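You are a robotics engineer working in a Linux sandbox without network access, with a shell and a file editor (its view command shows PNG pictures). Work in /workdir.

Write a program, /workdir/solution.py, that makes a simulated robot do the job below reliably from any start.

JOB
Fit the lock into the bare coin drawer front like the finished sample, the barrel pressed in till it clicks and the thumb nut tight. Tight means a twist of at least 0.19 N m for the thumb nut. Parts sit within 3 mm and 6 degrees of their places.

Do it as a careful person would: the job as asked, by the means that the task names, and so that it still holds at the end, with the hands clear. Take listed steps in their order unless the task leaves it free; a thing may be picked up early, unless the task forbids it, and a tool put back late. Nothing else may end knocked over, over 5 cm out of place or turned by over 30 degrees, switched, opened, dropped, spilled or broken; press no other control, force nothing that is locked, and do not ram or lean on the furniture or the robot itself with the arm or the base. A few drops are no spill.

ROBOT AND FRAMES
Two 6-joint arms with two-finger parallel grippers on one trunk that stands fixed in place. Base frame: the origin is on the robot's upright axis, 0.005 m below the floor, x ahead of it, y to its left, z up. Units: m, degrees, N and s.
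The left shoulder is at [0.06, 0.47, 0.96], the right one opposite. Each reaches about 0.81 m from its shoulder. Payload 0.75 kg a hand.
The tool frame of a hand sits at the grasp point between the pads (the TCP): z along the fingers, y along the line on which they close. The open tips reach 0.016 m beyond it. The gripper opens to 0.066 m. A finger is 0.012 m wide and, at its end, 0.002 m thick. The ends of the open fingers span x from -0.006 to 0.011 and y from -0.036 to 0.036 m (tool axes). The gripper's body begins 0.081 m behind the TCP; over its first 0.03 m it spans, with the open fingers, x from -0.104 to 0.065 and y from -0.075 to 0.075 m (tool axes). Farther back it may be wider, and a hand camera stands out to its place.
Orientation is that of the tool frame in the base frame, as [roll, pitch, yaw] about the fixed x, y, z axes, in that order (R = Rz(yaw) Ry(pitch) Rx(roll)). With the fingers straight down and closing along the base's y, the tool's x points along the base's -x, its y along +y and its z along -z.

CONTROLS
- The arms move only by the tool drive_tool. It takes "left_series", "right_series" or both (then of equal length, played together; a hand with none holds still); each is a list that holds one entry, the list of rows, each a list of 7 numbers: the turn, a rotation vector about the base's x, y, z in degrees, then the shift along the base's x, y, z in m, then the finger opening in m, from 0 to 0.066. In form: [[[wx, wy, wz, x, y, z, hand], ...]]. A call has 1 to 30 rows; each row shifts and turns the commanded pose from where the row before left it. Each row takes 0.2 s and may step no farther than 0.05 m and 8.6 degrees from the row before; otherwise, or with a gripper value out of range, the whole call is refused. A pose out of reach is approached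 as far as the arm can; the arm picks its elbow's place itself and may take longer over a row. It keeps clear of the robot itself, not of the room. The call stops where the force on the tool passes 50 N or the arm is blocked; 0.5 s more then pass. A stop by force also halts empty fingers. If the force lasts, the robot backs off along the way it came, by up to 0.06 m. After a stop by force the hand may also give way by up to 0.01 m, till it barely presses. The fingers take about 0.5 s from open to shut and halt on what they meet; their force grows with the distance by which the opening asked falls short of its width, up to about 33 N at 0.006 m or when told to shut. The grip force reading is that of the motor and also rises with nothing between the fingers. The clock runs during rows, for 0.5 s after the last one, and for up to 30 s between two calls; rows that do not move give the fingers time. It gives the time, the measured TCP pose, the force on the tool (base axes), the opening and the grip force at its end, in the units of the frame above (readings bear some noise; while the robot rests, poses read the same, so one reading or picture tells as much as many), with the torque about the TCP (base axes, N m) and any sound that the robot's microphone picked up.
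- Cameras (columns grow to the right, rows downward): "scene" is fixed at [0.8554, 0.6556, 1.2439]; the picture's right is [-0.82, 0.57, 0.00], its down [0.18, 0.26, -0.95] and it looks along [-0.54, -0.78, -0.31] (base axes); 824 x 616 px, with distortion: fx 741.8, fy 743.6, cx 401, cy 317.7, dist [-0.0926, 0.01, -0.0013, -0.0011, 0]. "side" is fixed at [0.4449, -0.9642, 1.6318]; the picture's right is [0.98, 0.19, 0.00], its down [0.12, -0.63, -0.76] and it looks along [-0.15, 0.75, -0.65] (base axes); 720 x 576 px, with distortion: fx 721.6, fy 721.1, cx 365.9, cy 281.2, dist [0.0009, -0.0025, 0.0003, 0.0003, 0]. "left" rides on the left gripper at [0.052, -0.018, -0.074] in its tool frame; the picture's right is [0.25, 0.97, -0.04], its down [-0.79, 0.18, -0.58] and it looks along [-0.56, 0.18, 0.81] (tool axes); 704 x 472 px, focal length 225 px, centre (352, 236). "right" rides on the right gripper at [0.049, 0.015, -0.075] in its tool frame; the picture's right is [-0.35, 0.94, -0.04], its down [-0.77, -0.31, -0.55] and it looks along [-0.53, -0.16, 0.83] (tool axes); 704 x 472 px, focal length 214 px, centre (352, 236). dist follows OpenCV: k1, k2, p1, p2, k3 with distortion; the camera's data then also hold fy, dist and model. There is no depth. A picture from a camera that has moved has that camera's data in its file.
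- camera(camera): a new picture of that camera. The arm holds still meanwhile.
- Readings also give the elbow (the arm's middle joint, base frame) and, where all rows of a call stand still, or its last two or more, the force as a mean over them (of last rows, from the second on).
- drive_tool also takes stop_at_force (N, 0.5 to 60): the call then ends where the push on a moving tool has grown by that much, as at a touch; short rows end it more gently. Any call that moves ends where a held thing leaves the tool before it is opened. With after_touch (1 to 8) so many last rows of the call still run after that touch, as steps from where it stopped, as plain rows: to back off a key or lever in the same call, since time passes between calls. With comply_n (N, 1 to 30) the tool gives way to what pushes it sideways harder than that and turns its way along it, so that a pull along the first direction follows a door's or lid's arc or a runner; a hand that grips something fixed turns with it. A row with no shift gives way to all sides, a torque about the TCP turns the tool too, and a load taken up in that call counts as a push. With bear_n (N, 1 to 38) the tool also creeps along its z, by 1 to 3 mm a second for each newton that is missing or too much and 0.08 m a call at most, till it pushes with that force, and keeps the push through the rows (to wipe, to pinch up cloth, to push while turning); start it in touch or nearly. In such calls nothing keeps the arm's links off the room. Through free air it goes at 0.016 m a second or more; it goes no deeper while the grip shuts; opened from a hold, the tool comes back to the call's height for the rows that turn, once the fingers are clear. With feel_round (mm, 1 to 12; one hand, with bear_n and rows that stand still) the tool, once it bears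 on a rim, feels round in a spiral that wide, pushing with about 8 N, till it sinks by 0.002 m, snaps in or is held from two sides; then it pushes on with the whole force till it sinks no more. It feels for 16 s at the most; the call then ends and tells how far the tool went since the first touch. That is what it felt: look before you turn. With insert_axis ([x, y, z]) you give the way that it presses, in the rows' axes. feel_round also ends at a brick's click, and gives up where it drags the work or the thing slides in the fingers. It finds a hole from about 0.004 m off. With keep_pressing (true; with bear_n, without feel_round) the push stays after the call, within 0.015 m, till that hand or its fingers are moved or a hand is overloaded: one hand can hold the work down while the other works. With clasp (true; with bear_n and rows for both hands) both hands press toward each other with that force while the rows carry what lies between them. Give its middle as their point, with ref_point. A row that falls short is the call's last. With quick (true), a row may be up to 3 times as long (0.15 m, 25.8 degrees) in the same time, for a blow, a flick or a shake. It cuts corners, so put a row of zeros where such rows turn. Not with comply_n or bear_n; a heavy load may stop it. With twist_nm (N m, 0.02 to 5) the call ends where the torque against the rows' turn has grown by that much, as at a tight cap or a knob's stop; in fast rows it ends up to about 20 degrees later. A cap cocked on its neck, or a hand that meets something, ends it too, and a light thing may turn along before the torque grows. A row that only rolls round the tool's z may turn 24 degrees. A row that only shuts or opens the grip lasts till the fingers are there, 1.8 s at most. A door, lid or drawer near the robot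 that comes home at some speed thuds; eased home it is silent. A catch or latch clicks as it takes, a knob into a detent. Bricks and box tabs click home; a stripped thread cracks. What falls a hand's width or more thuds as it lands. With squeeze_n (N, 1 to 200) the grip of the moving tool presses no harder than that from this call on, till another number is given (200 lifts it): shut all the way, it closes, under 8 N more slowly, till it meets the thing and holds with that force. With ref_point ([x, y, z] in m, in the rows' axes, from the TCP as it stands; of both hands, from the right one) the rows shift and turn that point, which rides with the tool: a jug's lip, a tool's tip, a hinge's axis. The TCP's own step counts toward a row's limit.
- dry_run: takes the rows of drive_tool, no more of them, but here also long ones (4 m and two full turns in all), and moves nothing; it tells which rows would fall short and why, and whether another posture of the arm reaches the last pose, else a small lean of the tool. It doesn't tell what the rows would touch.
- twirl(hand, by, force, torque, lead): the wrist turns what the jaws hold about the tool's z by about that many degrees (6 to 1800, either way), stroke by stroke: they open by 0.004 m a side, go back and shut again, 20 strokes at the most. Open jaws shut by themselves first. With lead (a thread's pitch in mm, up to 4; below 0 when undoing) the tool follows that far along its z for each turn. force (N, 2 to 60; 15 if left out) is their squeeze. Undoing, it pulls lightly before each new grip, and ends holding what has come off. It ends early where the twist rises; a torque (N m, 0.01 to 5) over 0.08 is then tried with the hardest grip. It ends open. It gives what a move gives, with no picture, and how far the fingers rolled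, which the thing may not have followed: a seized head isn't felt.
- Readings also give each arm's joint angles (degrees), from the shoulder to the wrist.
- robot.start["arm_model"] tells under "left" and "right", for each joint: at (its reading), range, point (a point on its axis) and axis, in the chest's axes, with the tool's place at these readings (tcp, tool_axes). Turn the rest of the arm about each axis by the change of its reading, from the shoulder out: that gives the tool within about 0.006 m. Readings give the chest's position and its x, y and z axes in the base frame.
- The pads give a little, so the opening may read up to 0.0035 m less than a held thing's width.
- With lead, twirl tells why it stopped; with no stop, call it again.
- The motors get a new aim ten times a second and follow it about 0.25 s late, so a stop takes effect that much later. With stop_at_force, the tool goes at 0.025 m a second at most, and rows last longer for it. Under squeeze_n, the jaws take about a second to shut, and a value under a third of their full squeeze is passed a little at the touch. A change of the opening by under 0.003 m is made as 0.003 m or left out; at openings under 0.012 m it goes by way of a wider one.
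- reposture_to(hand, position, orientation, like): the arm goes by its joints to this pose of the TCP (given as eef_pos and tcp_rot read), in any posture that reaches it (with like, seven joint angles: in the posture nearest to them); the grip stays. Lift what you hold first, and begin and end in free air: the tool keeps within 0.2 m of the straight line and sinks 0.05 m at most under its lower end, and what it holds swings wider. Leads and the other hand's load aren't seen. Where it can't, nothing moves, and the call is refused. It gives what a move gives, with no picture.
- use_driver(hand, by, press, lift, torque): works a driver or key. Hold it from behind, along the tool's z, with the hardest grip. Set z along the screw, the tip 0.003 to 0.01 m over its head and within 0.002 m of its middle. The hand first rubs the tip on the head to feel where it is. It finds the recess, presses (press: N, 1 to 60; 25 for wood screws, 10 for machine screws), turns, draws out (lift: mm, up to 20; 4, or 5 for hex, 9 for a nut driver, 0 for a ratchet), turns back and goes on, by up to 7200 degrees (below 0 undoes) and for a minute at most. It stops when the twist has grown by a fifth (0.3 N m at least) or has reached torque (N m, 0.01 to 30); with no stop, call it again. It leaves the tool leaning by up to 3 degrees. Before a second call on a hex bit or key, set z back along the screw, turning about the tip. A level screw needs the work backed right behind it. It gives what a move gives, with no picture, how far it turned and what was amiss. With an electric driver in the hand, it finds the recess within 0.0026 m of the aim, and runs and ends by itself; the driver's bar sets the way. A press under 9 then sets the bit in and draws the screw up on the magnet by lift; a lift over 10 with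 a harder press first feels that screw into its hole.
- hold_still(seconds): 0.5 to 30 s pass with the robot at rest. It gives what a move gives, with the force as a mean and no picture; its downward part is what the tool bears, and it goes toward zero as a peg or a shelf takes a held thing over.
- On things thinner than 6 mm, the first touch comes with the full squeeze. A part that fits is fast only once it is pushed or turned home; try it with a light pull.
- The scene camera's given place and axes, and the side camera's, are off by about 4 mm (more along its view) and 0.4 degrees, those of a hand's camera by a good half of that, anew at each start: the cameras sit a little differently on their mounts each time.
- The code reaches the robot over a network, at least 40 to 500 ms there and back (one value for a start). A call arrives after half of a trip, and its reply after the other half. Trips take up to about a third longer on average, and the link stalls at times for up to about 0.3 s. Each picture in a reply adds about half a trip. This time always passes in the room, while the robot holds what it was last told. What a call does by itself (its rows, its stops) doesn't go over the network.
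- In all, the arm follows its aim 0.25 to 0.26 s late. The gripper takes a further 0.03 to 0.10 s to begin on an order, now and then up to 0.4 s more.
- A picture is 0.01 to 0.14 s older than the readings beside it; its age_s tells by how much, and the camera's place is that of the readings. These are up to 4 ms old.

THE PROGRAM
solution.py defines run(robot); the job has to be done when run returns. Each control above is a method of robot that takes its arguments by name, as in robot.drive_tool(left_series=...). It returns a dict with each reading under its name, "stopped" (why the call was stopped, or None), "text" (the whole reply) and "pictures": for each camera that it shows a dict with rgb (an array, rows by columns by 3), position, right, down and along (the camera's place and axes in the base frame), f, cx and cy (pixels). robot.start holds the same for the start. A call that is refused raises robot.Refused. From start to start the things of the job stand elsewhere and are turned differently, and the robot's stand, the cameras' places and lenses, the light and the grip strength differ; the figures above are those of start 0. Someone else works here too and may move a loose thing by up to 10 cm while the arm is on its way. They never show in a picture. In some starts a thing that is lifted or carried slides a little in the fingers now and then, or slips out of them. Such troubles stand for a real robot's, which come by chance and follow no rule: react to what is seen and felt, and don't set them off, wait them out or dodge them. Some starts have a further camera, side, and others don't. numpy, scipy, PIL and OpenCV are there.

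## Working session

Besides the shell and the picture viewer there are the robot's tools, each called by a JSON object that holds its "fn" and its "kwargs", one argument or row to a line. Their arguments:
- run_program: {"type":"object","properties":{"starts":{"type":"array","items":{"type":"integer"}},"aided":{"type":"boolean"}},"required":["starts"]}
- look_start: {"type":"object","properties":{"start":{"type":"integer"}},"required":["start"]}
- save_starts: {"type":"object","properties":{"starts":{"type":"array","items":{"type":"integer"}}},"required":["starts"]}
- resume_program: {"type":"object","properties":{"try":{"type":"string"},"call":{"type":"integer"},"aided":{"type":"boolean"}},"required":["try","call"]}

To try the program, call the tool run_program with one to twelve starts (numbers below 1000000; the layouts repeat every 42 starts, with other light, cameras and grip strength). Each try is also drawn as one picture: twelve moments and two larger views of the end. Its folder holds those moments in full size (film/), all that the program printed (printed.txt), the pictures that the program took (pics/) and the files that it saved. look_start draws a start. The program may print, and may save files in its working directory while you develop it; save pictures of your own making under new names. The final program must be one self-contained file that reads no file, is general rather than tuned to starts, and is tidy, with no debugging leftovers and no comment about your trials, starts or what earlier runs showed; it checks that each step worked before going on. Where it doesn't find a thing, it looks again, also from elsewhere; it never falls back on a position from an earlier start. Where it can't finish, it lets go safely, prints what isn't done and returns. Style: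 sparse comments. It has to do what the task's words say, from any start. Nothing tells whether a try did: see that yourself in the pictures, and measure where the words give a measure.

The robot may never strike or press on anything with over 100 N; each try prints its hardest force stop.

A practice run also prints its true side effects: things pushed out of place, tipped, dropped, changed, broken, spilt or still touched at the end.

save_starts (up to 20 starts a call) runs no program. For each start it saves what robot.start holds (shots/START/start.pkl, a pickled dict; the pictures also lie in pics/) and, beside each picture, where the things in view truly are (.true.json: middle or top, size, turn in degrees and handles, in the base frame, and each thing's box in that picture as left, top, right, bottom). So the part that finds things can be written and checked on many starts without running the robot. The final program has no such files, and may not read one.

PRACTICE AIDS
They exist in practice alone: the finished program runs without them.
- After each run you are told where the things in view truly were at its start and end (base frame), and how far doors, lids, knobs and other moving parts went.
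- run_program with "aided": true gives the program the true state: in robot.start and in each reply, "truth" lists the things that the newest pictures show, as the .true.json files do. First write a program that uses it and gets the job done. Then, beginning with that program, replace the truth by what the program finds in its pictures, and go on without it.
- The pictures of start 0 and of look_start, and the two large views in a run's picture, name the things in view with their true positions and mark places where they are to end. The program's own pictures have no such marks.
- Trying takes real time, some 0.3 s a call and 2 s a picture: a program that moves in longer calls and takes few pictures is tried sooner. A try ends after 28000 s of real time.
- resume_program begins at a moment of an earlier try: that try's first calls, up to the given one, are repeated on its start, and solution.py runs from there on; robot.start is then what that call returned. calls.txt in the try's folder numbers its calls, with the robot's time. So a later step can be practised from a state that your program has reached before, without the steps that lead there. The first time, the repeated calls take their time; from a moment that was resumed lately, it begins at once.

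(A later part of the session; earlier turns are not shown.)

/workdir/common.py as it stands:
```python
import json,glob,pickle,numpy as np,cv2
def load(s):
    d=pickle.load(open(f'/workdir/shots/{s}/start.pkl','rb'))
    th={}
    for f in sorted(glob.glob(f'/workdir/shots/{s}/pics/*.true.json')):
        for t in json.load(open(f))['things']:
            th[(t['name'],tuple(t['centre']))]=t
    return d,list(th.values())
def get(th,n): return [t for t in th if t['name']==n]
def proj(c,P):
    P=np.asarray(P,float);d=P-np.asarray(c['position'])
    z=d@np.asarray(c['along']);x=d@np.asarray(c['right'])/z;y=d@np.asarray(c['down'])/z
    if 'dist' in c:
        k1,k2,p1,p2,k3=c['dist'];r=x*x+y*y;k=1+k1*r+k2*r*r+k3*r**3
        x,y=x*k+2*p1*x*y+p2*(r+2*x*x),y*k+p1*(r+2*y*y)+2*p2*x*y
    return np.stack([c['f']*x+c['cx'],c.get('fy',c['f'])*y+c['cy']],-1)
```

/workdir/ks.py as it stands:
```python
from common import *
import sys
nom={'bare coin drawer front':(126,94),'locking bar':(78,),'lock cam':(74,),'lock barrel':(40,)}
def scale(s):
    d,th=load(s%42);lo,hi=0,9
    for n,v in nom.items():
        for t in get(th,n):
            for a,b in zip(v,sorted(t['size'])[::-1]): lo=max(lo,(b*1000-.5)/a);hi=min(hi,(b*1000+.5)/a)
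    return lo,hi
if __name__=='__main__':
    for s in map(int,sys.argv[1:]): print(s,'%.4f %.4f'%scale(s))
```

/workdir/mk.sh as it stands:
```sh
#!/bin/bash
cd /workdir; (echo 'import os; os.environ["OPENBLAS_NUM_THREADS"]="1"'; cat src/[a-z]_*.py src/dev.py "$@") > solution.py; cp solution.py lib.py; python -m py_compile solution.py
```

```bash
cd /workdir && sed -n 1,450p src/e_job.py
```

```text
# ---------------------------------------------------------------- the job

PAD = np.array([1.5, 0.0, 10.0])
TILTS = np.array([-36, -30, -24, -18, -12, -6, 0, 7, 14, 20]) * DEG  # below 0 lowers the camera
SIGHT = np.array([-0.185, 0.0, 1.0])  # in the tool frame, a hand camera's clear line of sight
HANDOVER = 4.0  # planning cost of putting a part down and taking it again
EASY_REACH = 555.0  # from a shoulder to a hand that points straight down
TIGHT = 0.42  # N m as read, which includes the wrist's friction
SLID = sigmas(0, 6, 6, 0)
PROPPED = sigmas(8, 4, 4, 5)
ROCKED = sigmas(3, 3, 1.5, 2)
GRIPPED = np.diag([0.5 * DEG, 0.6 * DEG, 0.5 * DEG, 1, 0.4, 0.7])
SLIPPED = np.diag([0.5 * DEG, 6 * DEG, 0.5 * DEG, 2, 0.3, 3])


class GiveUp(Exception):
    pass


def hand_pose(point, yaw, tilt=0.0):
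    R = rot(UP * yaw) @ np.diag([-1.0, 1, -1]) @ rot((0, tilt, 0))
    return pose(R, point - R @ PAD)


def tip_depth(tilt):
    """How far the fingertips' lowest corner lies under the middle of the pads."""
    return (TIP[2] - PAD[2]) * np.cos(tilt) + max(-6 * np.sin(tilt), 3 * np.sin(tilt))


def about_pads(held, sigma):
    return adjoint(inv(held) @ flat(*PAD)) @ sigma


def hand_points(opening):
    """Points on the fingers, the gripper's body and its camera, in the tool frame."""
    finger = [(x, side * (opening / 2 + y), TIP[2] - up) for up in (0, 8, 18, 30, 42)
              for x in (-5 - 0.3 * up, 2, 9 + 0.2 * up) for y in (0.1 * up, 3 + 0.44 * up)
              for side in (1, -1)]
    body = [(x, y, -81) for x in (-104, 65) for y in range(-75, 76, 15)]
    camera = [(x, y, z) for x, z in ((72, -60), (88, -85)) for y in range(-40, 41, 16)]
    return np.array(finger + body + camera)


class Job:
    def __init__(self, robot):
        self.robot = robot
        self.scene = scene = Scene()
        self.arms = [Arm(robot, side, scene) for side in ("left", "right")]
        pictures = robot.start["pictures"]
        self.cameras = [scene.put(Frame(name), None, camera_pose(pictures[name]), sigmas(0.4, 0.4, 4, 7))
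                        for name in ("side", "scene") if name in pictures]
        self.table = scene.put(Frame("table"), None, flat(z=860), sigmas(0, 0, 0, 10))
        self.front = Part("front", "grey", Posture(front_shape(), (126, 94, PLATE_TOP), 2))
        self.sample = Part("sample", "red", Posture(sample_shape(), (26, 26, 57), 16))
        self.cam = Part("cam", "dark", Posture(cam_shape(), (74, 21.9, CAM_TOP), 2))
        self.barrel, self.bars, self.nut = make_barrel(), [make_bar(), make_bar()], make_nut()
        self.parts = [self.barrel, *self.bars, self.cam, self.nut]
        self.fitted, self.pulls, self.turns = [], 0, 0.0
        self.surveyed = self.disturbed = self.tight = False
        self.tray_outline = self.latest = self.held_width = None
        self.rails = None  # the pose of the cam on its rests in the tray
        self.bare = np.zeros((0, 2))  # points of the table that the sample and the front have stood on

    # ------------------------------------------------------------ looking

    def view(self, camera):
        return View(self.robot.camera(camera=camera.name)["pictures"][camera.name], camera)

    def look(self, arm, *parts):
        """Take a hand picture and tell for each part whether it is about where it was expected."""
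        self.latest = view = self.view(arm.camera)
        if np.trace(self.scene.cov[arm.camera.slot, arm.camera.slot]) > 0.4:
            self.scene.observe(view, arm.tool)
        seen = []
        for part in parts:
            if part.parent is arm.tool:
                seen.append(self.scene.observe(view, part, about_pads(part.local, SLIPPED), not part.seen_in_hand))
                part.seen_in_hand |= seen[-1]
            else:
                jump = PROPPED if part.propped else SLID if part.parent is self.table else ROCKED
                seen.append(self.scene.observe(view, part, jump) or part.propped)
        return seen

    def in_tray(self, points):
        """How far the points lie inside the tray's outline."""
        if self.tray_outline is None:
            return np.full(np.shape(points)[:-1], -999.0)
        planes = walls(self.tray_outline)
        return -(np.asarray(points)[..., :2] @ planes[:, :2].T + planes[:, 3]).max(-1)

    def find_tray(self, views):
        """The tray is the green rectangle with something red and something brass in it."""
        x, y = np.meshgrid(np.arange(150, 800, 2.0), np.arange(-750, 750, 2.0))
        best = 0
        for view in views:
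            back = inv(view.camera.world()) @ self.table.world()

            def top_view(colour, z):
                points = apply(back, np.dstack([x, y, np.full_like(x, z)]))
                return view.colour(colour, points) * view.shows(points.reshape(-1, 3)).reshape(x.shape)
            contents = top_view("red", 14), top_view("brass", 14)
            foot, rim = top_view("green", 2), top_view("green", TRAY_RIM)
            masks = (a & b for level in (0.15, 0.3, 0.6) for a in patches(foot > level) for b in patches(rim > level))
            for mask in masks:
                if mask.sum() < 5000:
                    continue
                box = cv2.minAreaRect(np.c_[x[mask > 0], y[mask > 0]].astype(np.float32))
                width, length = sorted(box[1])
                score = (sum(min((c * mask).sum() / 50, 1) for c in contents)
                         + 3 * (4 * mask.sum() / width / length - 1) - abs(length / width - 1.42)
                         - abs(length - 245) / 80 - norm(box[0] - self.ahead()[:2]) / 700)
                if score > best:
                    best = score
                    self.tray_outline = apply(flat(*box[0], yaw=box[2] * DEG),
                                              np.c_[rect(*box[1]), np.zeros(4)])[:, :2]
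        return best > 0

    def in_front(self, points):
        return (self.front.size / 2 - abs(apply(inv(self.scene.sized(self.front)), points)))[..., :2].min(-1)

    def on_rails(self, points):
        if self.rails is None:
            return np.full(np.shape(points)[:-1], -999.0)
        return (RAILS / 2 - abs(apply(inv(self.rails), points))[..., :2]).min(-1)

    def resting_places(self, view, part, spots):
        """Those of some spots on the table where the part could be seen, at each height it may lie at."""
        back = inv(view.camera.world()) @ self.table.world()
        if self.surveyed:
            spots = spots[self.on_table(spots) > -110]
        inside = self.in_tray(spots)
        if part is self.front:
            spots = spots[inside < -25]
        elif part is self.sample:
            eye = inv(back)[:3, 3]
            behind = eye + (spots - eye) * (eye[2] - NUT_TOP) / (eye[2] - part.size[2])
            spots = spots[(inside < -50) & (self.in_tray(behind) < 0)]
        else:
            on_front = self.in_front(spots) > 0
            railed = part is self.cam and (self.rails is None or self.on_rails(spots) > 0)
            spots[:, 2] = np.maximum((inside > 0) * np.where(railed, RAIL_TOP, TRAY_FLOOR), on_front * PLATE_TOP)
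            spots = np.concatenate([spots] + [spots[on_front] + z * UP for z in (10, 20)[:len(self.fitted)]])
            spots = spots[view.shows(apply(back, spots + part.size[2] * UP), self.scene.occluders(view, part))]
        spots = spots[view.shows(apply(back, spots))]
        if len(spots):
            core = part.skin * (*(part.size[:2].min() / part.size[:2]), 1)
            spots = spots[view.colour(part.colour, apply(back, spots[:, None] + core)).mean(1) > 0.3]
        return spots

    def doubt(self, part, T):
        """What speaks against a part having this pose on the table, as a loss of score."""
        doubt = 0.08 * sum(norm(T[:2, 3] - place[:2]) < part.size[0] / 4 + 5 for place in part.doubts)
        if part.tipped:
            doubt += 0.02 * (1 - part.shape.pose[2, 2])
        if part in self.bars:
            for twin in (bar for bar in self.bars if bar.parent and bar is not part):
                beside = abs(inv(twin.world()) @ T)
                doubt += beside[1, 0] < 0.25 and beside[1, 3] < 9 and beside[0, 3] < 60
            doubt += 0.15 * (abs(self.in_front(apply(T, [(-20, 0, 0), (20, 0, 0)]))) < 9).all()
        return doubt

    def candidates(self, view, part, centre, radius):
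        """The likeliest poses of a part near a centre."""
        back = inv(view.camera.world()) @ self.table.world()
        step = 4 if part is self.front else 3
        turn = min(0.3, 3.2 * step / part.size[0])
        yaws = np.linspace(0, 2 * np.pi / part.symmetry, max(int(2 * np.pi / part.symmetry / turn), 1), False)
        found = []
        for tile in grid(centre, radius + 12 * step, 25 * step):
            spots = grid(tile, 12 * step, step)
            spots = self.resting_places(view, part, spots[norm(spots[:, :2] - centre[:2], axis=1) < radius])
            for yaw in yaws if len(spots) else ():
                T = back @ flat(*spots.mean(0), yaw) @ np.diag([self.scene.scale] * 3 + [1])
                scores = view.scan(part, T, (spots - spots.mean(0)) @ back[:3, :3].T)
                T = flat(*spots[scores.argmax()], yaw)
                found.append((scores.max() - self.doubt(part, T), T))
        kept = []
        for _, T in sorted(found, key=lambda item: -item[0]):
            near = [K for K in kept if norm(K[:2, 3] - T[:2, 3]) < 8]
            if len(kept) < 6 + 2 * part.strayed and all(part.symmetry == 1 and K[:3, 0] @ T[:3, 0] < 0.5 for K in near):
                kept.append(T)
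        return kept

    def may_lean(self, part, T):
        """Whether a part with this pose on the table could be resting on something."""
        foot = apply(self.table.world() @ T, part.footprint())
        inside = self.in_tray(foot)
        gaps = [other.shape.gaps(apply(inv(other.world()), foot * (1, 1, 0) + (other.world()[2, 3] + 5) * UP)).min()
                for other in self.parts if other.parent and other is not part]
        return (min(gaps, default=9) < 1 or (inside.min() < 5 and inside.max() > -1)
                or self.in_front(foot).max() > -1 or self.on_rails(foot).max() > 0)

    def find(self, views, part, centre, radius, needed=0.38):
        """Search the pictures for a part; if it is found, the filter takes it up anew."""
        scene = self.scene
        sigma = sigmas(0.05, 4, 4, {self.front: 0.01, self.cam: 4}.get(part, 0.5))
        was, cov, ahead = (part.parent, part.local, part.posture), scene.cov.copy(), part.world()[:3, 0]
        anyhow = part.strayed and part is not self.front

        def suppose(posture, view, T, leaning):
            part.assume(posture)
            scene.put(part, self.table, max(T @ part.turns, key=lambda K: K[:3, 0] @ ahead),
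                      PROPPED if leaning else sigma)
            scene.tie(view, part)
        best, choice = needed, None
        for posture, view in product(part.postures if anyhow else part.postures[:1], views):
            part.assume(posture)
            for T in self.candidates(view, part, centre, radius):
                leaning = anyhow and self.may_lean(part, T)
                for free in range(1 + leaning):
                    suppose(posture, view, T, free)
                    score = scene.likeness(view, part) * (1 - 0.15 * free) - self.doubt(part, T)
                    if score > needed:
                        score += sum(max(scene.match(v, part).score - 0.25, 0) for v in views if v is not view)
                    if score > best:
                        best, choice = score, (posture, view, T, leaning)
        if choice:
            suppose(*choice)
            views = sorted(views, key=lambda view: view is not choice[1])
            if any([scene.observe(view, part) for view in views]):
                part.propped = choice[3] or part.misses > 1
                return True
        part.parent, part.local, posture = was
        part.assume(posture)
        scene.cov = np.pad(cov, (0, len(scene.cov) - len(cov)))
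        return False

    def overlook(self, point, height=130):
        """Hold a hand at a height where its camera sees a point clear of the fingers."""
        arm = min(self.arms, key=lambda a: norm(point[:2] - a.shoulder[:2]))
        out = point[:2] - arm.shoulder[:2]
        poses = np.array([hand_pose(height * UP, np.arctan2(out[1], out[0]), tilt) for tilt in TILTS[TILTS <= 0]])
        eyes, rays = (poses @ arm.camera.local)[:, :3, 3], poses[:, :3, :3] @ SIGHT
        poses[:, :3, 3] += np.r_[point[:2], self.table.local[2, 3]] - eyes + rays * eyes[:, 2:] / rays[:, 2:]
        self.travel(arm, poses[np.minimum(arm.effort(flat(z=-20) @ poses), 1000).argmin()], 60)
        return arm

    def outlooks(self, centre):
        """Pictures to search, with where and how far: close by, from the fixed cameras, then all round."""
        yield [self.view(self.overlook(centre, 110).camera)], centre, 150
        yield [self.view(camera) for camera in self.cameras], centre, 150
        points = [centre + (*shift, 0) for shift in ((80, 0), (-70, 0), (0, 130), (0, -130), (90, 130), (90, -130))]
        if self.tray_outline is not None:
            points += [np.r_[self.tray_outline.mean(0), 0], self.front.world()[:3, 3]]
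        for point in points:
            yield [self.view(self.overlook(point).camera)], point, 150
        for arm in self.arms:
            self.park(arm)
        yield [self.view(camera) for camera in self.cameras], centre, 350

    def search(self, part):
        """Find a part that is not where it was, and see from close above how it lies."""
        part.strayed = True
        if part.parent:
            centre = part.world()[:3, 3]
        else:
            centre = self.ahead() if part is self.front else np.r_[self.tray_outline.mean(0), 0]
        for needed in (0.39, SEEN):
            for views, point, radius in self.outlooks(centre):
                if self.find(views, part, point, radius, needed - 0.03) and self.inspect(part, needed):
                    part.strayed = False
                    return
            part.doubts = []
        raise GiveUp(f"the {part.name} was not found")

    def inspect(self, part, needed):
        for _ in range(3):
            place = part.world()[:3, 3]
            near_front = part is not self.front and self.in_front(place) > -30
            self.look(self.overlook(place, 110 if part is self.front else 60), *[self.front] * bool(near_front))
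            if not self.find([self.latest], part, place, 80, needed):
                part.doubts.append(place)
                return False
            if norm(part.world()[:2, 3] - place[:2]) < 25:
                return True
        return False

    def ahead(self):
        return np.mean([arm.shoulder for arm in self.arms], axis=0) + (400, 0, 0)

    def survey(self):
        pictures = self.robot.start["pictures"]
        for arm in self.arms:
            self.scene.observe(View(pictures[arm.name], arm.camera), arm.tool)
        views = [View(pictures[camera.name], camera) for camera in self.cameras]
        self.find_tray(views)
        if self.find(views, self.sample, self.ahead(), 480, SEEN):
            self.bare = circle(140, *self.sample.local[:2, 3])
        if not self.find(views, self.front, self.ahead(), 300, SEEN):
            self.search(self.front)
        self.visit_front()
        self.visit_front(65)
        if not self.find_tray(views):
            for y in (-200, -400, 0, 200):
                if self.find_tray([self.view(self.overlook(self.ahead() + (0, y, 0), 220).camera)]):
                    break
            else:
                raise GiveUp("the parts tray was not found")
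        middle = np.r_[self.tray_outline.mean(0), 0]
        for shift in ((20, 0), (0, 70), (0, -70), (70, 0)):
            missing = [part for part in (self.nut, self.barrel, self.cam, *self.bars) if not part.parent]
            if missing:
                self.look(self.overlook(middle + (*shift, 0)))
                for part in missing:
                    self.find([self.latest], part, middle, 130)
        if self.cam.parent:
            self.rails = self.cam.level()
        self.surveyed = True

    def visit_front(self, height=130):
        """Look at the front from above, wherever it has got to."""
        for _ in range(4):
            if self.front.strayed:
                self.search(self.front)
            arm = self.overlook(self.front.world()[:3, 3], height)
            self.front.strayed = not self.look(arm, self.front)[0]
            if not self.front.strayed:
                return arm
        raise GiveUp("the front could not be made out")

    def as_expected(self, arm, part):
        """Look at a loose part and tell whether it lies as it was thought to."""
        expected = part.world()
        part.strayed = not self.look(arm, *self.with_base(part))[-1]
        if part in self.bars and part.parent is self.table and not (part.strayed or part.tipped or part.propped):
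            self.check_direction(part)
        return not part.strayed and (part.symmetry > 4 or abs(part.world() - expected)[:2, :2].max() < 0.3)

    def with_base(self, part):
        return [self.front, part] if part.parent is self.front else [part]

    def check_direction(self, bar):
        """A bar looks much the same either way round, so compare both."""
        score = self.scene.likeness(self.latest, bar, sigmas(0, 1, 2, 0))
        self.scene.turn_round(bar)
        if self.scene.likeness(self.latest, bar, sigmas(0, 1, 2, 0)) < score + 0.02:
            self.scene.turn_round(bar)

    # ------------------------------------------------------------ planning

    def seats(self, part):
        """The poses that the part may end in."""
        if part.tipped:
            return self.stands(part)
        if part in self.bars:
            taken = [bar.local[1, 3] for bar in self.bars if bar in self.fitted and bar is not part]
            places = [turn @ flat(0.2 - PIN_X, GUIDE_Y, PLATE_TOP) for turn in self.front.turns]
            places = [T for T in places if all(T[1, 3] * y < 0 for y in taken)]
        elif part is self.barrel:
            places = [flat(z=HOLE_FLOOR)]
        else:
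            x, y = np.clip(apply(self.barrel.local, SHOULDER * UP)[:2] / 2, -0.5, 0.5)
            places = [flat(x, y, HOLE_FLOOR + SHOULDER, np.pi / 2) if part is self.cam
                      else flat(x, y, self.nut_height())]
        return np.array([self.front.world() @ pose(T[:3, :3], T[:3, 3] * self.scene.scale) @ turn
                         for T in places for turn in part.turns])

    def nut_height(self):
        return THREAD_END if self.tight else max(THREAD_START - PITCH * self.turns, THREAD_END)

    def stands(self, part):
        """Poses on free spots from which a tipped part drops a quarter turn nearer to upright."""
        spots = self.spots(part, 18, 1)
        spots = spots[self.scene.rng.permutation(len(spots))[:300 // part.symmetry]]
        T = pose(rot(part.posture.righting), 13 * UP) @ flat(z=-part.size[2] / 2) @ part.turns
        return (spots[:, None] @ T).reshape(-1, 4, 4)

    def grasps(self, part):
        """Tool poses in the part's frame, and a cost for each."""
        height = 1 if part.tipped else {self.barrel: 9, self.cam: -0.5}.get(part, 1)
        sides = max(part.symmetry, 2)
        slides = (0, -10, 7) if part in self.bars else (0,)
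        if part.propped and part.size[0] > 50:
            slides = range(-24, 25, 8)
        options = [(hand_pose((slide, 0, height + tip_depth(tilt)), i * 2 * np.pi / sides, tilt), abs(slide) / 10)
                   for i in range(sides) for tilt in (TILTS[2::2] if part.tipped else TILTS)
                   for slide in slides]
        if part.posture.handle is not None and not part.propped:
            handle = pose(part.posture.handle[:3, :3], part.posture.handle[:3, 3] * self.scene.scale)
            options += [(turn @ handle @ hand_pose(tip_depth(tilt) * UP, yaw, tilt), 0)
                        for turn in part.turns for yaw, tilt in ((np.pi, -LEAN), (0, LEAN))]
        return map(np.array, zip(*options))

    def on_table(self, points):
        """How far the points lie inside the area that the things on it show to be table."""
        bounds = ConvexHull(np.r_[self.bare, self.tray_outline]).equations
        return -(points[..., :2] @ bounds[:, :2].T + bounds[:, 2]).max(-1)

    def crowding(self, points, but, room=6):
        """A cost for sets of points that come near other things, the tray's rim or unknown ground."""
        gaps = [p.shape.gaps(apply(inv(self.scene.sized(p)), points))
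                for p in (self.sample, self.front, *self.parts) if p.parent and p is not but]
        above = points[..., 2] - self.table.local[2, 3]
        gaps.append([np.maximum(abs(self.in_tray(points) - 3) - 6, above - TRAY_RIM).min(-1),
                     np.maximum(self.on_table(points) + 110, above - 45).min(-1)])
        return 20 * (ramp(np.concatenate(gaps), room, -4) ** 2).sum(0)

    def awkwardness(self, arm, poses, part, spare):
        points = hand_points(part.size[1] * self.scene.scale + spare)
        cost = arm.effort(poses)
        cost[cost < 1000] += self.crowding(spread_over(poses[cost < 1000], points), part)
        return cost

    def spots(self, part, room=9, symmetry=None):
        """Free poses in the tray and on the table between it and the front."""
        points = grid(np.r_[self.bare[-4:], self.tray_outline].mean(0), 330, 12)
        points = points[self.on_table(points) > 15]
        points[:, 2] = self.table.local[2, 3] + TRAY_FLOOR * (self.in_tray(points) > 0)
        points = points[self.on_rails(points) < -15 - part.size[0] / 2]
        yaws = np.arange(0, 2 * np.pi / (symmetry or part.symmetry) - 0.01, np.pi / 8)
        poses = (np.array([flat(*p) for p in points])[:, None] @ [flat(yaw=a) for a in yaws]).reshape(-1, 4, 4)
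        cost = self.crowding(spread_over(poses, part.footprint()[::2]), part, room + 12 * part.tipped)
        return poses[cost <= np.sort(cost)[20]]

    def plan(self, part, holder=None):
        """Choose the arm, the grasp and where to put the part: its seat, or a spot for a new grasp."""
        grasps, costs = self.grasps(part)
        seats = self.seats(part)
        costs = costs + max(part.failures - 1, 0) * self.scene.rng.random(len(costs))
        seated = {arm: costs + 2 * self.awkwardness(arm, seats[:, None] @ grasps, part, 2).min(0)
                  for arm in self.arms}
        floor = min(cost.min() for cost in seated.values())
        if holder:
            firsts = {holder: (inv(part.local)[None], np.zeros(1))}
            cost = 2 * self.awkwardness(holder, seats @ inv(part.local), part, 2)
            best = cost.min() - floor - 3, holder, None, None
        else:
            firsts = {arm: (grasps, self.awkwardness(arm, part.level() @ grasps, part, 12) + costs)
                      for arm in self.arms}
            total = np.array([firsts[arm][1] + seated[arm] - floor for arm in self.arms])
            a, g = np.unravel_index(total.argmin(), total.shape)
            best = total[a, g], self.arms[a], grasps[g], None
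        spots = self.spots(part) if best[0] > HANDOVER else []
        for arm, (held, picking) in firsts.items():
            some = np.argsort(picking)[:24]
            held, picking = held[some], picking[some] + HANDOVER
            if not len(spots) or picking[0] > best[0]:
                continue
            for other in self.arms:
                some = np.flatnonzero(seated[other] < floor + 30)
                if not len(some):
                    continue
                taken, seating = grasps[some], seated[other][some] - floor
                bound = ((arm.effort(spots[:, None] @ held) + picking).min(1)
                         + (other.effort(spots[:, None] @ taken) + seating).min(1))
                order = np.argsort(bound)
                for i in np.r_[order[:30], order[30:400:8]]:
                    if bound[i] > best[0] - 0.2:
```

```bash
cd /workdir && sed -n 450,900p src/e_job.py
```

```text
                    if bound[i] > best[0] - 0.2:
                        break
                    giving = self.awkwardness(arm, spots[i] @ held, part, 8) + picking
                    cost = giving.min() + (self.awkwardness(other, spots[i] @ taken, part, 12) + seating).min()
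                    if cost < best[0]:
                        best = cost, arm, held[giving.argmin()], spots[i]
        if best[0] >= 900 or floor >= 1000:
            raise GiveUp(f"no arm can bring the {part.name} to its place")
        return best[1:]

    # ------------------------------------------------------------ handling

    def clear(self, arm):
        low = self.table.local[2, 3] + 68 - arm.tip()[2]
        return arm.rise(low + 6) if low > 0 else True

    def park(self, arm):
        if not arm.parked:
            self.clear(arm)
            x, y, _ = arm.shoulder
            arm.move(hand_pose((x + 230, y * 0.8, self.table.local[2, 3] + 200), -np.sign(y) * 0.5), step=45)
            arm.parked = True

    def travel(self, arm, goal, opening=None):
        for other in self.arms:
            if other is not arm:
                self.park(other)
        return self.clear(arm) and arm.move(goal, opening)

    def draw_near(self):
        """Pull the bare front by its hole to where a hand can stand upright over it."""
        self.pulls += 1
        arm = self.visit_front()
        start = self.front.world()[:3, 3]
        goal = self.nearer_place()
        if goal is None:
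            return
        out = start - arm.shoulder
        hooks = np.array([hand_pose(start + HOLE_FLOOR * UP, np.arctan2(out[1], out[0]), tilt) @ flat(*PAD - TIP)
                          for tilt in (-40 * DEG, *TILTS[TILTS <= 0])])
        hook = inv(self.front.world()) @ hooks[np.minimum(arm.effort(hooks), 1000).argmin()]
        arm.move(flat(z=40) @ self.front.world() @ hook, 60)
        if not self.look(arm, self.front)[0]:
            return
        arm.grip(0)
        arm.guide(arm.tool, TIP, self.front.world() @ hook, -3, 2.5, 16)
        for _ in range(40):
            rest = (goal - arm.tip())[:2]
            if norm(rest) < 5 or norm((arm.aim - arm.reading)[:2, 3]) > 35:
                break
            step = flat(*rest * min(0.7, 8 / norm(rest)), np.clip(0.6 * (arm.load - 7), -3, 3))
            if arm.drive([step @ arm.aim]):
                break
        arm.relax()
        arm.rise(40)
        arm.grip(60)
        self.front.local = flat(*(arm.tip() - self.front.world()[:3, 3])[:2]) @ self.front.local
        self.scene.loosen(self.front, SLID)
        self.visit_front()

    def stretch(self, points):
        return np.min([norm(points[..., :2] - arm.shoulder[:2], axis=-1) for arm in self.arms], axis=0) - EASY_REACH

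    def nearer_place(self):
        """If the front is beyond easy reach, a better place to which it can slide freely."""
        start = self.front.world()[:3, 3]
        if self.stretch(start) < 0:
            return None
        goals = grid(start, 210, 7) + start[2] * UP
        goals = goals[self.on_table(goals) > 15]
        stretch = self.stretch(goals)
        cost = norm(goals - start, axis=1) + 3 * np.maximum(stretch + 20, 0) + 60 * (stretch > -8)
        foot = apply(self.scene.sized(self.front), self.front.footprint())
        for goal in goals[np.argsort(cost)]:
            crowding = self.crowding(foot + np.linspace(0, 1, 6)[:, None, None] * (goal - start), self.front, 8)
            if crowding.max() <= crowding[0] + 0.1:
                return goal if self.stretch(goal) < self.stretch(start) - 10 else None
        return None

    def reach_for(self, arm, part, grasp, overshoot=3):
        """From close above, put the open fingers round a part and shut them."""
        by_pin = part in self.bars and abs(grasp[0, 1]) > 0.7
        breadth = (PIN_WIDTH if by_pin else part.size[1]) * self.scene.scale
        aside = flat(*4.5 * part.posture.handle[:3, 0]) if by_pin else np.eye(4)
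        arm.guide(arm.tool, PAD, part.level() @ aside @ grasp, part.size[2] + 6, 1.5)
        if not all(self.look(arm, *self.with_base(part))):
            return False
        offset = arm.guide(arm.tool, PAD, part.level() @ aside @ grasp, 0, 1.1, 20, overshoot)
        allowed = min(4, 0.55 * part.size[2])
        if offset[2] > allowed and not by_pin:
            # A finger has come down on something beside the part.
            arm.relax()
            arm.grip(breadth + 3.5)
            offset = arm.guide(arm.tool, PAD, part.level() @ grasp, 0, 1.5, 8, overshoot)
        if part.tipped or part.propped:
            allowed = max(8, 0.6 * part.size[2])
        if not -overshoot - 0.5 < offset[2] < allowed or norm(offset[:2]) > 3 + 2 * by_pin:
            return False
        if by_pin:
            arm.relax()
            arm.guide(arm.tool, PAD, part.level() @ grasp, offset[2] + 2, 1.2, 6)
        arm.grip(0)
        self.held_width = arm.width
        return arm.width > 2 and -1 < breadth - arm.width < 4.5 + 3 * (part.tipped or part.propped)

    def pick(self, arm, part, grasp):
        opening = part.size[1] * self.scene.scale + 12
        self.travel(arm, flat(z=70) @ part.level() @ grasp, 60)
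        if not self.as_expected(arm, part):
            return False
        arm.move(flat(z=40) @ part.level() @ grasp, opening)
        if not self.reach_for(arm, part, grasp):
            arm.grip(opening)
            arm.rise(40)
            part.strayed = True
            part.misses += 1
            part.doubts += [part.world()[:3, 3]] * (part.misses > 1)
            return False
        # The pads centre the part and square it to their faces.
        T = inv(arm.tool.world()) @ part.world()
        R = rot(np.cross(T[:3, :3] @ grasp[:3, 1], (0, 1, 0)))
        middle = apply(T, apply(grasp, PAD))
        T = flat(*middle * (1, 0, 1)) @ pose(R) @ flat(*-middle) @ T
        self.scene.put(part, arm.tool, T, about_pads(T, GRIPPED * (2 if part is self.nut else 1)))
        part.seen_in_hand, part.misses, part.doubts = False, 0, []
        self.clear(arm)
        return self.still_held(arm, part)

    def still_held(self, arm, part):
        """Tell whether the grip is as it was. If not, put the part down or note where it fell."""
        if arm.width > max(self.held_width - 3, 1.5):
            return True
        arm.grip(0)
        if arm.width > 1.5:
            spot = self.free_spot(arm, part)
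            arm.rise(20)
            self.travel(arm, flat(z=85) @ spot @ inv(part.local))
            arm.guide(part, np.zeros(3), spot, 32, 3)
            for _ in range(16):
                if arm.load > arm.TOUCH or arm.width < 1.5 or arm.nudge(-4 * UP):
                    break
            self.let_go(arm, part, self.table, 0)
        self.scene.put(part, self.table, flat(*arm.tip()[:2]), SLID)
        self.disturbed = True
        for other in self.loose():
            other.strayed |= norm(other.world()[:2, 3] - arm.tip()[:2]) < 60
        self.clear(arm)
        return False

    def free_spot(self, arm, part):
        spots = self.spots(part)
        poses = spots @ inv(part.local)
        cost = norm(poses[:, :2, 3] - arm.tip()[:2], axis=1) / 50 + 4 * (self.in_tray(spots[:, :3, 3]) < 0)
        some = np.argsort(cost + arm.effort(poses))[:200]
        return spots[some[(cost[some] + self.awkwardness(arm, poses[some], part, 12)).argmin()]]

    def let_go(self, arm, part, parent, height):
        """Release a part that is expected to settle level at a height over its new parent."""
        arm.relax()
        arm.grip(max(arm.width + 6, 13))
        T = inv(parent.world()) @ part.world()
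        self.scene.put(part, parent, flat(*T[:2, 3], height, heading(T)), sigmas(0.3, 1.5, 1, 0.3))
        part.strayed, part.propped = part.tipped or part.propped, False
        arm.rise(30)

    def set_down(self, arm, part, spot=None):
        spot = self.free_spot(arm, part) if spot is None else spot
        self.travel(arm, flat(z=60) @ spot @ inv(part.local))
        if self.still_held(arm, part):
            self.look(arm, part)
            arm.guide(part, np.zeros(3), spot, -8, 2.0, 16)
            if self.still_held(arm, part):
                self.let_go(arm, part, self.table, TRAY_FLOOR * (self.in_tray(spot[:3, 3]) > 0))
                arm.rise(35, 60)
                if not part.strayed:
                    self.as_expected(arm, part)

    def lay_flat(self, part):
        """Move a part that may rest on something to a free spot."""
        grasps, costs = self.grasps(part)
        costs = costs + 2 * part.misses * self.scene.rng.random(len(costs))
        total = np.array([costs + self.awkwardness(arm, part.level() @ grasps, part, 12) for arm in self.arms])
        a, g = np.unravel_index(total.argmin(), total.shape)
        if self.pick(self.arms[a], part, grasps[g]):
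            self.set_down(self.arms[a], part)

    def insert(self, arm, part):
        """Bring a held part into its seat, let go and tell whether it sits right."""
        scene, origin = self.scene, np.zeros(3)
        seats = self.seats(part)
        choice = self.awkwardness(arm, seats @ inv(part.local), part, 2).argmin()
        if part.tipped:
            self.set_down(arm, part, seats[choice])
            return False

        def seat():
            return self.seats(part)[choice]

        def offset():
            scene.loosen(self.front, sigmas(0, 0.3, 0.5, 0))
            self.look(arm, self.front, part)
            return (part.world() - seat())[:3, 3]

        def lower(shift, height, tolerance, steps):
            arm.guide(part, origin, flat(*shift) @ seat(), height, tolerance, steps)
            return self.still_held(arm, part)
        self.travel(arm, flat(z=self.table.local[2, 3] + 68 - seat()[2, 3]) @ seat() @ inv(part.local))
        if not self.still_held(arm, part):
            return False
        if not self.look(arm, self.front, part)[0]:
            self.front.strayed = not self.find([self.latest] + [self.view(camera) for camera in self.cameras],
                                               self.front, self.front.world()[:3, 3], 130)
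            return False
        entry, deep = {self.barrel: (7.5, 6.5), self.cam: (9, 3.5), self.nut: (9, 3)}.get(part, (4.5, 3))
        drift = np.zeros(2)
        for attempt in range(5):
            # A bar comes down short of its stop and is pushed up to it afterwards.
            short = (2.5 + attempt / 2) * (part in self.bars) * seat()[:2, 0]
            shift = short - drift + scene.rng.normal(size=2) * 0.12 * attempt
            for _ in range(2):
                if not lower(shift, entry + 6, 0.8, 8):
                    return False
                if norm(offset()[:2] - shift) < 1.5:
                    break
            if not lower(shift, entry - 2, 0.5, 18) or (arm.load < arm.TOUCH and not lower(shift, -3, 1.0, 9)):
                return False
            rest = offset()
            if part is self.barrel:
                if (rest[2] < deep or norm(rest[:2]) < 1.2 + 0.1 * attempt) and self.press_home(arm):
                    break
            elif rest[2] < deep:
                break
            drift = np.clip(drift + 0.25 * (rest[:2] - short), -0.6, 0.6)
            arm.relax()
            arm.rise(entry + 12 - (part.world() - seat())[2, 3])
        else:
            part.propped = self.disturbed = True
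            return False
        if part in self.bars:
            arm.relax(7)
            if not lower(-1.5 * seat()[:2, 0], 3, 1.0, 7):
                return False
        self.let_go(arm, part, self.front, (inv(self.front.world()) @ seat())[2, 3])
        arm.rise(15, 60)
        return self.sits_right(arm, part) or part is self.barrel

    def press_home(self, arm):
        arm.sounds.clear()
        start = arm.tip()
        for _ in range(20):
            stopped = arm.press(3)
            if any("snap" in sound or "click" in sound for sound in arm.sounds):
                return True
            if stopped or arm.load > 40 or norm((arm.tip() - start)[:2]) > 8:
                break
        return False

    def misfit(self, part):
        return min(inv(self.seats(part)) @ part.world(), key=lambda T: norm(T - np.eye(4)))

    def in_place(self, part, tolerance):
        """Whether a part that was just seen has the pose that it is to end in."""
        error = self.misfit(part)
        if part in self.bars and self.scene.pin_shows(self.latest, part, self.scene.match(self.latest, part)) < 0.15:
            part.strayed = True
        return (not part.strayed and norm(error[:2, 3]) < tolerance and error[2, 3] < 2.5
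                and error[2, 2] > np.cos(6 * DEG))

    def sits_right(self, arm, part, tolerance=2.2):
        """Check a part on the front, if need be with a second look."""
        self.scene.loosen(self.front, sigmas(0, 1.5, 3, 0))
        for height in (None, 65):
            arm = self.visit_front(height) if height else arm
            part.strayed = not all(self.look(arm, self.front, part))
            if self.in_place(part, tolerance):
                return True
        return False

    def check_fitted(self):
        """See whether the topmost fitted parts are still in place."""
        self.disturbed = False
        top = self.fitted[-1:] if self.cam in self.fitted else self.fitted[1:]
        arm = self.visit_front(80)
        for part in top if self.turns < 2 else ():
            right = self.sits_right(arm, part, 1.8 if part in self.bars else 5)
            if part.strayed or not (right or self.turns):
                self.fitted.remove(part)
                self.turns = 0.0

    def loose(self):
        return [part for part in self.parts if part not in self.fitted]

    def carried(self):
        return next(((arm, part) for arm, part in product(self.arms, self.parts) if part.parent is arm.tool),
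                    (None, None))

    def advance(self, part):
        """Take the next step toward fitting a part."""
        if not self.pulls and not self.fitted:
            self.bare = np.r_[self.bare, apply(self.scene.sized(self.front), self.front.footprint())[:, :2]]
        far = not self.fitted and self.pulls < 4 and self.nearer_place() is not None
        arm, held = self.carried()
        if held and (far or self.disturbed or self.front.strayed):
            return self.set_down(arm, held)
        if self.front.strayed:
            return self.visit_front()
        if part.failures > 20:
            raise GiveUp(f"the {part.name} would not go into its place")
        if part.strayed or not part.parent:
            return self.search(part)
        if part.propped:
            part.failures += 1
            return self.lay_flat(part)
        if self.disturbed:
            return self.check_fitted()
        if far:
            return self.draw_near()
        arm, grasp, spot = self.plan(part, arm)
        if not held and not self.pick(arm, part, grasp):
            part.failures += 1
        elif spot is not None:
            self.set_down(arm, part, spot)
        elif self.insert(arm, part):
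            self.fitted.append(part)
            self.disturbed |= self.loose()[:1] == [self.cam]
        else:
            part.failures += 1

    # ------------------------------------------------------------ tightening

    def nut_grasp(self, yaw, tilt):
        centre = apply(self.nut.world(), 10 * UP)
        centre[2] = self.front.world()[2, 3] + self.nut_height() * self.scene.scale + 5 + tip_depth(tilt)
        return hand_pose(centre, yaw, tilt) @ flat(PAD[0])

    def plan_stroke(self):
        """The arm, tilt, first yaw and sweep of the longest clockwise stroke within reach."""
        options = []
        for arm in self.arms:
            out = (self.nut.world()[:3, 3] - arm.shoulder)[:2]
            middle = np.arctan2(out[1], out[0])
            for tilt in TILTS[TILTS <= 0]:
                halves = np.arange(0, 156, 5) * DEG
                reach = norm(arm.wrist_vector(np.array([self.nut_grasp(middle + a, tilt) for a in halves])), axis=1)
                half = halves[reach < arm.REACH].max(initial=0)
                options.append((half * (1 + 0.9 * tilt) - reach[0] / 1e4, arm, tilt, middle + half, 2 * half))
        return max(options, key=lambda option: option[0])[1:]

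    def take_nut(self, arm, yaw, tilt):
        nut, scene = self.nut, self.scene
        opening = nut.size[1] * scene.scale + 12
        if norm(arm.tip() - nut.world()[:3, 3]) > 50:
            self.travel(arm, flat(z=45) @ self.nut_grasp(yaw, tilt), 60)
            if not self.look(arm, self.front)[0]:
                return False
        arm.move(flat(z=22) @ self.nut_grasp(yaw, tilt), opening)
        overshoot = np.clip(self.nut_height() - THREAD_END + 2, 2.5, 5)
        if self.reach_for(arm, nut, inv(nut.level()) @ self.nut_grasp(yaw, tilt), overshoot):
            return True
        arm.grip(opening)
        arm.rise(30)
        return False

    def stroke(self):
        """Turn the nut as far as the wrist goes, or till it is tight."""
        arm, tilt, yaw, sweep = self.plan_stroke()
        if not self.take_nut(arm, yaw, tilt):
            return self.check_fitted()
        wrench = Wrench(arm, apply(self.nut.world(), 10 * UP), self.front.world()[:3, 3])
        wrench.centre()
        firm, strained = False, 0
        while wrench.angle < sweep and not wrench.stopped and not self.tight:
            near = self.turns + wrench.angle / (2 * np.pi) > 4.5
            firm = arm.torque > (0.1 if firm else 0.14)
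            step, force = (4, 24) if firm else (16, 11) if near else (32, 8)
            wrench.turn(min(step * DEG, sweep - wrench.angle + 1e-6), force)
            strained = strained + 1 if arm.torque > 0.7 * TIGHT else 0
            self.tight = strained > 7 or (strained > 1 and arm.torque > TIGHT)
        self.turns += wrench.angle / (2 * np.pi)
        if self.tight:
            # Take the strain off and bring the barrel back to the middle of its play.
            wrench.turn(-4 * DEG, 12)
            wrench.turn(-2.5 * DEG, 10)
            wrench.centre()
        self.scene.put(self.nut, self.front, flat(z=self.nut_height() * self.scene.scale), sigmas(1.5, 0, 1.5, 0.4))
        self.scene.loosen(self.front, sigmas(0, 3, 2, 0))
        arm.relax()
        arm.grip(arm.width + 13)
        arm.rise(18)

    def upright(self):
        """Look at the tight lock from two sides and tell whether the barrel stands straight."""
        arm, tilt, yaw, sweep = self.plan_stroke()
        self.scene.loosen(self.nut, sigmas(0, 0, 0, 2))
        for share in (0.8, 0.2):
            self.travel(arm, flat(z=28) @ self.nut_grasp(yaw - share * sweep, tilt), 60)
            if not self.look(arm, self.front, self.nut)[0]:
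                self.visit_front()
                return False
        if self.turns < 4 and self.misfit(self.nut)[2, 3] > 2.5:
            raise GiveUp("the nut is jammed above the cam")
        return norm(apply(self.nut.local, 10 * UP)[:2]) < 1.5

    def check_whole(self):
        arm = self.visit_front(90)
        for part in (*self.bars, self.cam):
            if not self.sits_right(arm, part, 3):
                self.fitted.remove(part)
                raise GiveUp(f"the {part.name} does not look right")

    def work(self):
        self.survey()
        checks = 0
        for _ in range(200):
            if self.loose():
                self.advance(self.loose()[0])
            elif not self.tight:
                self.stroke()
            elif self.upright():
                return self.check_whole()
            elif checks == 3:
                raise GiveUp("the barrel may lean in its seat")
            else:
                checks, self.tight = checks + 1, False
        raise GiveUp("too many steps were needed")

    def withdraw(self):
        arm, held = self.carried()
        if held:
            spot = self.free_spot(arm, held)
            self.travel(arm, flat(z=60) @ spot @ inv(held.local))
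            arm.guide(held, np.zeros(3), spot, -8, 2.0, 16)
            self.let_go(arm, held, self.table, 0)
        for arm in self.arms:
            if not arm.parked:
                arm.grip(max(arm.width + 6, 13))
                self.park(arm)


def run(robot):
    job = Job(robot)
    try:
        job.work()
        print("The lock is fitted and its nut is tight.")
    except (GiveUp, robot.Refused) as reason:
        left = [f"fit the {part.name}" for part in job.parts if part not in job.fitted]
        print(f"Stopped: {reason}. Still to do:", ", ".join(left + ["tighten the nut and check the lock"]))
    job.withdraw()
```

```bash
cd /workdir && cat sm.sh lg.sh at.sh; cat t17.py; cat fake.py; ls runs | tail -12; free -m; nproc; df -h /workdir | tail -1
```

```text
#!/bin/bash
# sm.sh RUN/START [from to] : summary lines
awk -v a=${2:-0} -v b=${3:-99999} '{n=substr($1,2)+0; if(n>=a&&n<=b)print}' runs/*${1/\//_start}/log.txt | grep -E "<<|!!" | grep -vE "<< (plan|fit|withdraw|inspect.*True|lay_flat|survey|check_)|<< stroke.*False|<< find|4.0 degrees|heard: snap|heard: a thud|heard: thud" | sed -E 's/  */ /g; s/\[ /[/g; s/ cpu.*//; s/ t[0-9]* \[.*!!/ !!/; s/ hand out of reach, approached as far as the arm can//; s/<< //; s/ right / R /; s/ left / L /; s/(pick . [a-z]+ True).*[0-9]( TIP.*| PROP.*)?/\1/; s/ True//; s/\[[^]]*\] -?[0-9]+ rel //; s/set_down (. [a-z]+).*/down \1/; s/(pick . [a-z]+ False).*/\1/; s/stopped in row.*held thing.*/SLIP/' | cut -c1-${W:-110} | head -${N:-90} | tr '\n' ' '; echo
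#!/bin/bash
# lg.sh RUN/START from to [grep -v pattern]
awk -v a=$2 -v b=$3 '{n=substr($1,2)+0; if(n>=a&&n<=b)print}' runs/*${1/\//_start}/log.txt | grep -vE "(left|right) fingers [0-9]|${4:-zzzz}" | sed 's/  */ /g; s/<module>\///; s/\[ /[/g; s/, / /g' | cut -c1-${W:-190}
#!/bin/bash
# at.sh RUN/START from to part : looks during insertion attempts
./lg.sh $1 $2 $3 | grep -E "see (left|right) $4|rel $4|<< (pick|insert)|/relax" | sed -E 's/ k[01]\.[0-9]*//; s/ t[0-9]+ .*//; s/see (left|right) [a-z]+ //; s/^#[0-9]+ rel [a-z]+ //; s/^#[0-9]+ insert.relax/MISS/; s/^#[0-9]+ let_go.relax/LETGO/; s/(<< [a-z]+) [a-z]+ [a-z]+ ([A-Za-z]+).*/\1 \2/' | awk '/ d \[-?0.0 -?0.0 -?0.0\]/{print $1,$2;next}{print}' | cut -c1-80 | tr '\n' ' '; echo
"""t17.py RUN/START call part : all-posture find on a stored picture of an older run"""
import sys,glob
from lib import *
from ov import state,draw
from mont import mont
def upgrade(j):
    new=dict(barrel=make_barrel,bar=make_bar,nut=make_nut)
    for p in (j.front,j.sample,*j.parts):
        if not hasattr(p,'postures'):
            p.postures=new[p.name]().postures if p.name in new else (Posture(p.shape,p.size,p.symmetry),);p.strayed=False;p.failures=0;p.assume(p.postures[0])
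    for p in (j.front,j.sample,*j.parts): p.doubts=getattr(p,"doubts",[]);p.propped=getattr(p,"propped",False);p.misses=0;p.doubts=[];j.surveyed=True
    if j.rails is not None and j.rails.shape==(2,): j.rails=j.cam.level()
    return j
def refind(run,n,i):
    j,v,c=state(run,n);upgrade(j);p=j.parts[i];p.strayed=True;DEV['scores']=[];t=time.process_time();w=p.world()
    ok=j.find([v],p,p.world()[:3,3],130);T=inv(w)@p.world()
    print(n,p.name,ok,[q is p.posture for q in p.postures].index(True),'tilt%.0f'%(np.arccos(min(p.world()[2,2],1))/DEG),T[:3,3],'%.2f'%max(DEV['scores']+[0]),'%.1fs'%(time.process_time()-t));return j,v,c
if __name__=='__main__':
    run=glob.glob('runs/*'+sys.argv[1].replace('/','_start'))[0][5:]
    ims=[draw(*refind(run,*map(int,a.split(':')))) for a in sys.argv[2:]];cv2.imwrite('tmp/a.png',mont(ims,min(3,len(ims)),400))
"""offline smoke test: ideal arms, no vision. fake.py starts..."""
import os;os.environ['OPENBLAS_NUM_THREADS']='1'
import glob,sys,time,traceback
exec(compile(''.join(open(f).read() for f in sorted(glob.glob('/workdir/src/[a-z]_*.py'))),'src','exec'))
from common import load,get
from ks import scale
class Fake:
    class Refused(Exception): pass
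    def __init__(s,n):
        s.start,s.th=load(n);s.n=0;s.turn=0;s.ev=[];s.held={}
    def bind(s,job):
        s.job=job;s.cmd={a.name:a.reading.copy() for a in job.arms};s.q={a.name:a.joints for a in job.arms}
    def camera(s,camera): return {'pictures':{camera:None}}
    def drive_tool(s,**kw):
        s.n+=1;assert s.n<3000;j=s.job;h='left' if 'left_series' in kw else 'right';a=j.arms[h=='right'];k=j.scene.scale;text=''
        rows=kw[h+'_series'][0];assert 0<len(rows)<=30
        for r in rows:
            assert norm(r[:3])<=8.6 and norm(r[3:6])<=.05 and 0<=r[6]<=.066
            T=s.cmd[h]=pose(rot(np.radians(r[:3]))@s.cmd[h][:3,:3],s.cmd[h][:3,3]+np.array(r[3:6])*1000);q=s.q[h]=a.inverse(T,s.q[h])
            if abs(q[5])>175*DEG or q[4]>126*DEG or norm(a.forward(q)[0]-T)>2: s.ev.append('LIMIT%d@'%(5 if abs(q[5])>175*DEG else 4 if q[4]>126*DEG else 2)+traceback.extract_stack()[-4].name)
            if s.held.get(h) is j.nut and j.nut in j.fitted: s.turn-=r[2]
        w=r[6]*1000;p=min([p for p in j.parts if p.parent],key=lambda p:norm(apply(p.world(),p.size[2]*UP/2)-apply(T,TIP)),default=j.front)
        if j.nut in j.fitted: p=j.nut
        s.held[h]=p if w<5 and (norm(p.world()[:3,3]-apply(T,TIP))<25 or s.held.get(h)) else None
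        for p in j.parts:
            if p.parent is a.tool and w<5: s.held[h]=p
        p=s.held[h];pen=j.table.local[2,3]-apply(T,TIP)[2]
        if p:
            w=p.size[1]*k-1.3;o=(T@p.local)[:3,3]
            if p.parent is a.tool: pen=(j.seats(p)[0][2,3] if (abs(apply(inv(j.front.world()),o)[:2])<(50,40)).all() else j.table.local[2,3])-o[2]
            else: pen=a.reading[2,3]-T[2,3]
        pen=max(pen,0);T=a.reading if p and pen>0 and a.load>0 and not(p is j.nut and p in j.fitted and abs(r[2])>1) else flat(z=pen)@T;q=a.inverse(T,q)
        if pen>30: text='heard: snap'
        return {h+'_eef_pos':T[:3,3]/1000,h+'_tcp_rot':Rotation.from_matrix(T[:3,:3]).as_euler('xyz',degrees=True),h+'_width':w/1000,h+'_contact_force':[0,0,.65*pen],h+'_moment':[0,0,np.clip((s.turn-2200)*.008,0,.6)*(p is j.nut)],h+'_joint angles':np.insert(q,2,0)/DEG,'stopped':None,'text':text}
View.__init__=lambda s,p,c:setattr(s,'camera',c)
Scene.observe=lambda *a,**k:True
Scene.match=lambda *a,**k:Fit(0.5)
Scene.pin_shows=lambda *a:0.6
def find(s,views,p,*a,**k):
    if p.parent: return True
    t=get(s.robot.th,dict(front='bare coin drawer front',barrel='lock barrel',bar='locking bar',cam='lock cam',nut='thumb nut',sample='lock sample')[p.name])[p is s.bars[1]]
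    s.scene.put(p,s.table,flat(*np.array(t['centre'][:2])*1000,t['foot_top_z'][0]*1000-s.table.local[2,3],(t['yaw']+90*(p is s.cam))*DEG),SLID);return True
def find_tray(s,views):
    t=get(s.robot.th,'green parts tray')[0];s.tray_outline=apply(flat(*np.array(t['centre'][:2])*1000,0,t['yaw']*DEG),np.c_[rect(*np.array(t['size'][:2])*1000),np.zeros(4)])[:,:2];return True
Job.find,Job.find_tray=find,find_tray
def wrap(n):
    f=getattr(Job,n)
    def g(s,*a,**k):
        r=f(s,*a,**k)
        if not a: s.robot.ev.append('~' if n=='stroke' else 'D%s%.0f'%(s.front.local[:2,3].round(),s.stretch(s.front.local[:3,3])));return r
        arm=a[0];t='%.0f'%(np.arccos(-arm.reading[2,2]*.999999)/DEG)
        s.robot.ev.append(arm.name[0].upper()+n[0]+(t if t!='0' else '') if n!='stroke' else '~');return r
    setattr(Job,n,g)
for n in('pick','set_down','insert','stroke','draw_near'): wrap(n)
for n in map(int,sys.argv[1:]):
    r=Fake(n)
    if not r.th: continue
    init=Job.__init__
    def i2(s,robot): init(s,robot);s.scene.scale=np.mean(scale(n));s.table.local[2,3]=get(r.th,'green parts tray')[0]['foot_top_z'][0]*1000;r.bind(s)
    Job.__init__=i2;t=time.process_time();run(r);Job.__init__=init
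    import itertools
    print(n,r.n,'%.0fs'%(time.process_time()-t),*[k+('x%d'%c if c>1 else '') for k,c in ((k,len(list(g))) for k,g in itertools.groupby(r.ev))])
021_start14
022_start0
022_start14
022_start15
022_start5
023_start11
023_start14
023_start19
023_start5
024_start5
025_start11
025_start5
               total        used        free      shared  buff/cache   available
Mem:            3983         327        3542          13         346        3656
Swap:              0           0           0
2
/dev/vda        252G  4.3G   77G   6% /
```

```bash
cd /workdir && cp -r src old/src_026 && ./mk.sh && python fake.py 14 5 2>&1 | tail -5
```

```text
The lock is fitted and its nut is tight.
14 438 4s Rp Ri Rp Ri Rp Ri Rp Ri Rp Ri ~x8
The lock is fitted and its nut is tight.
5 573 6s D[465. 116.]-17 Rp12 Rs12 Lp6 Li6 Rp12 Rs12 Lp12 Li12 Rp20 Rs20 Lp12 Li12 Rp12 Rs12 Lp12 Li12 Rp6 Rs6 Lp12 Li12 ~x8
```

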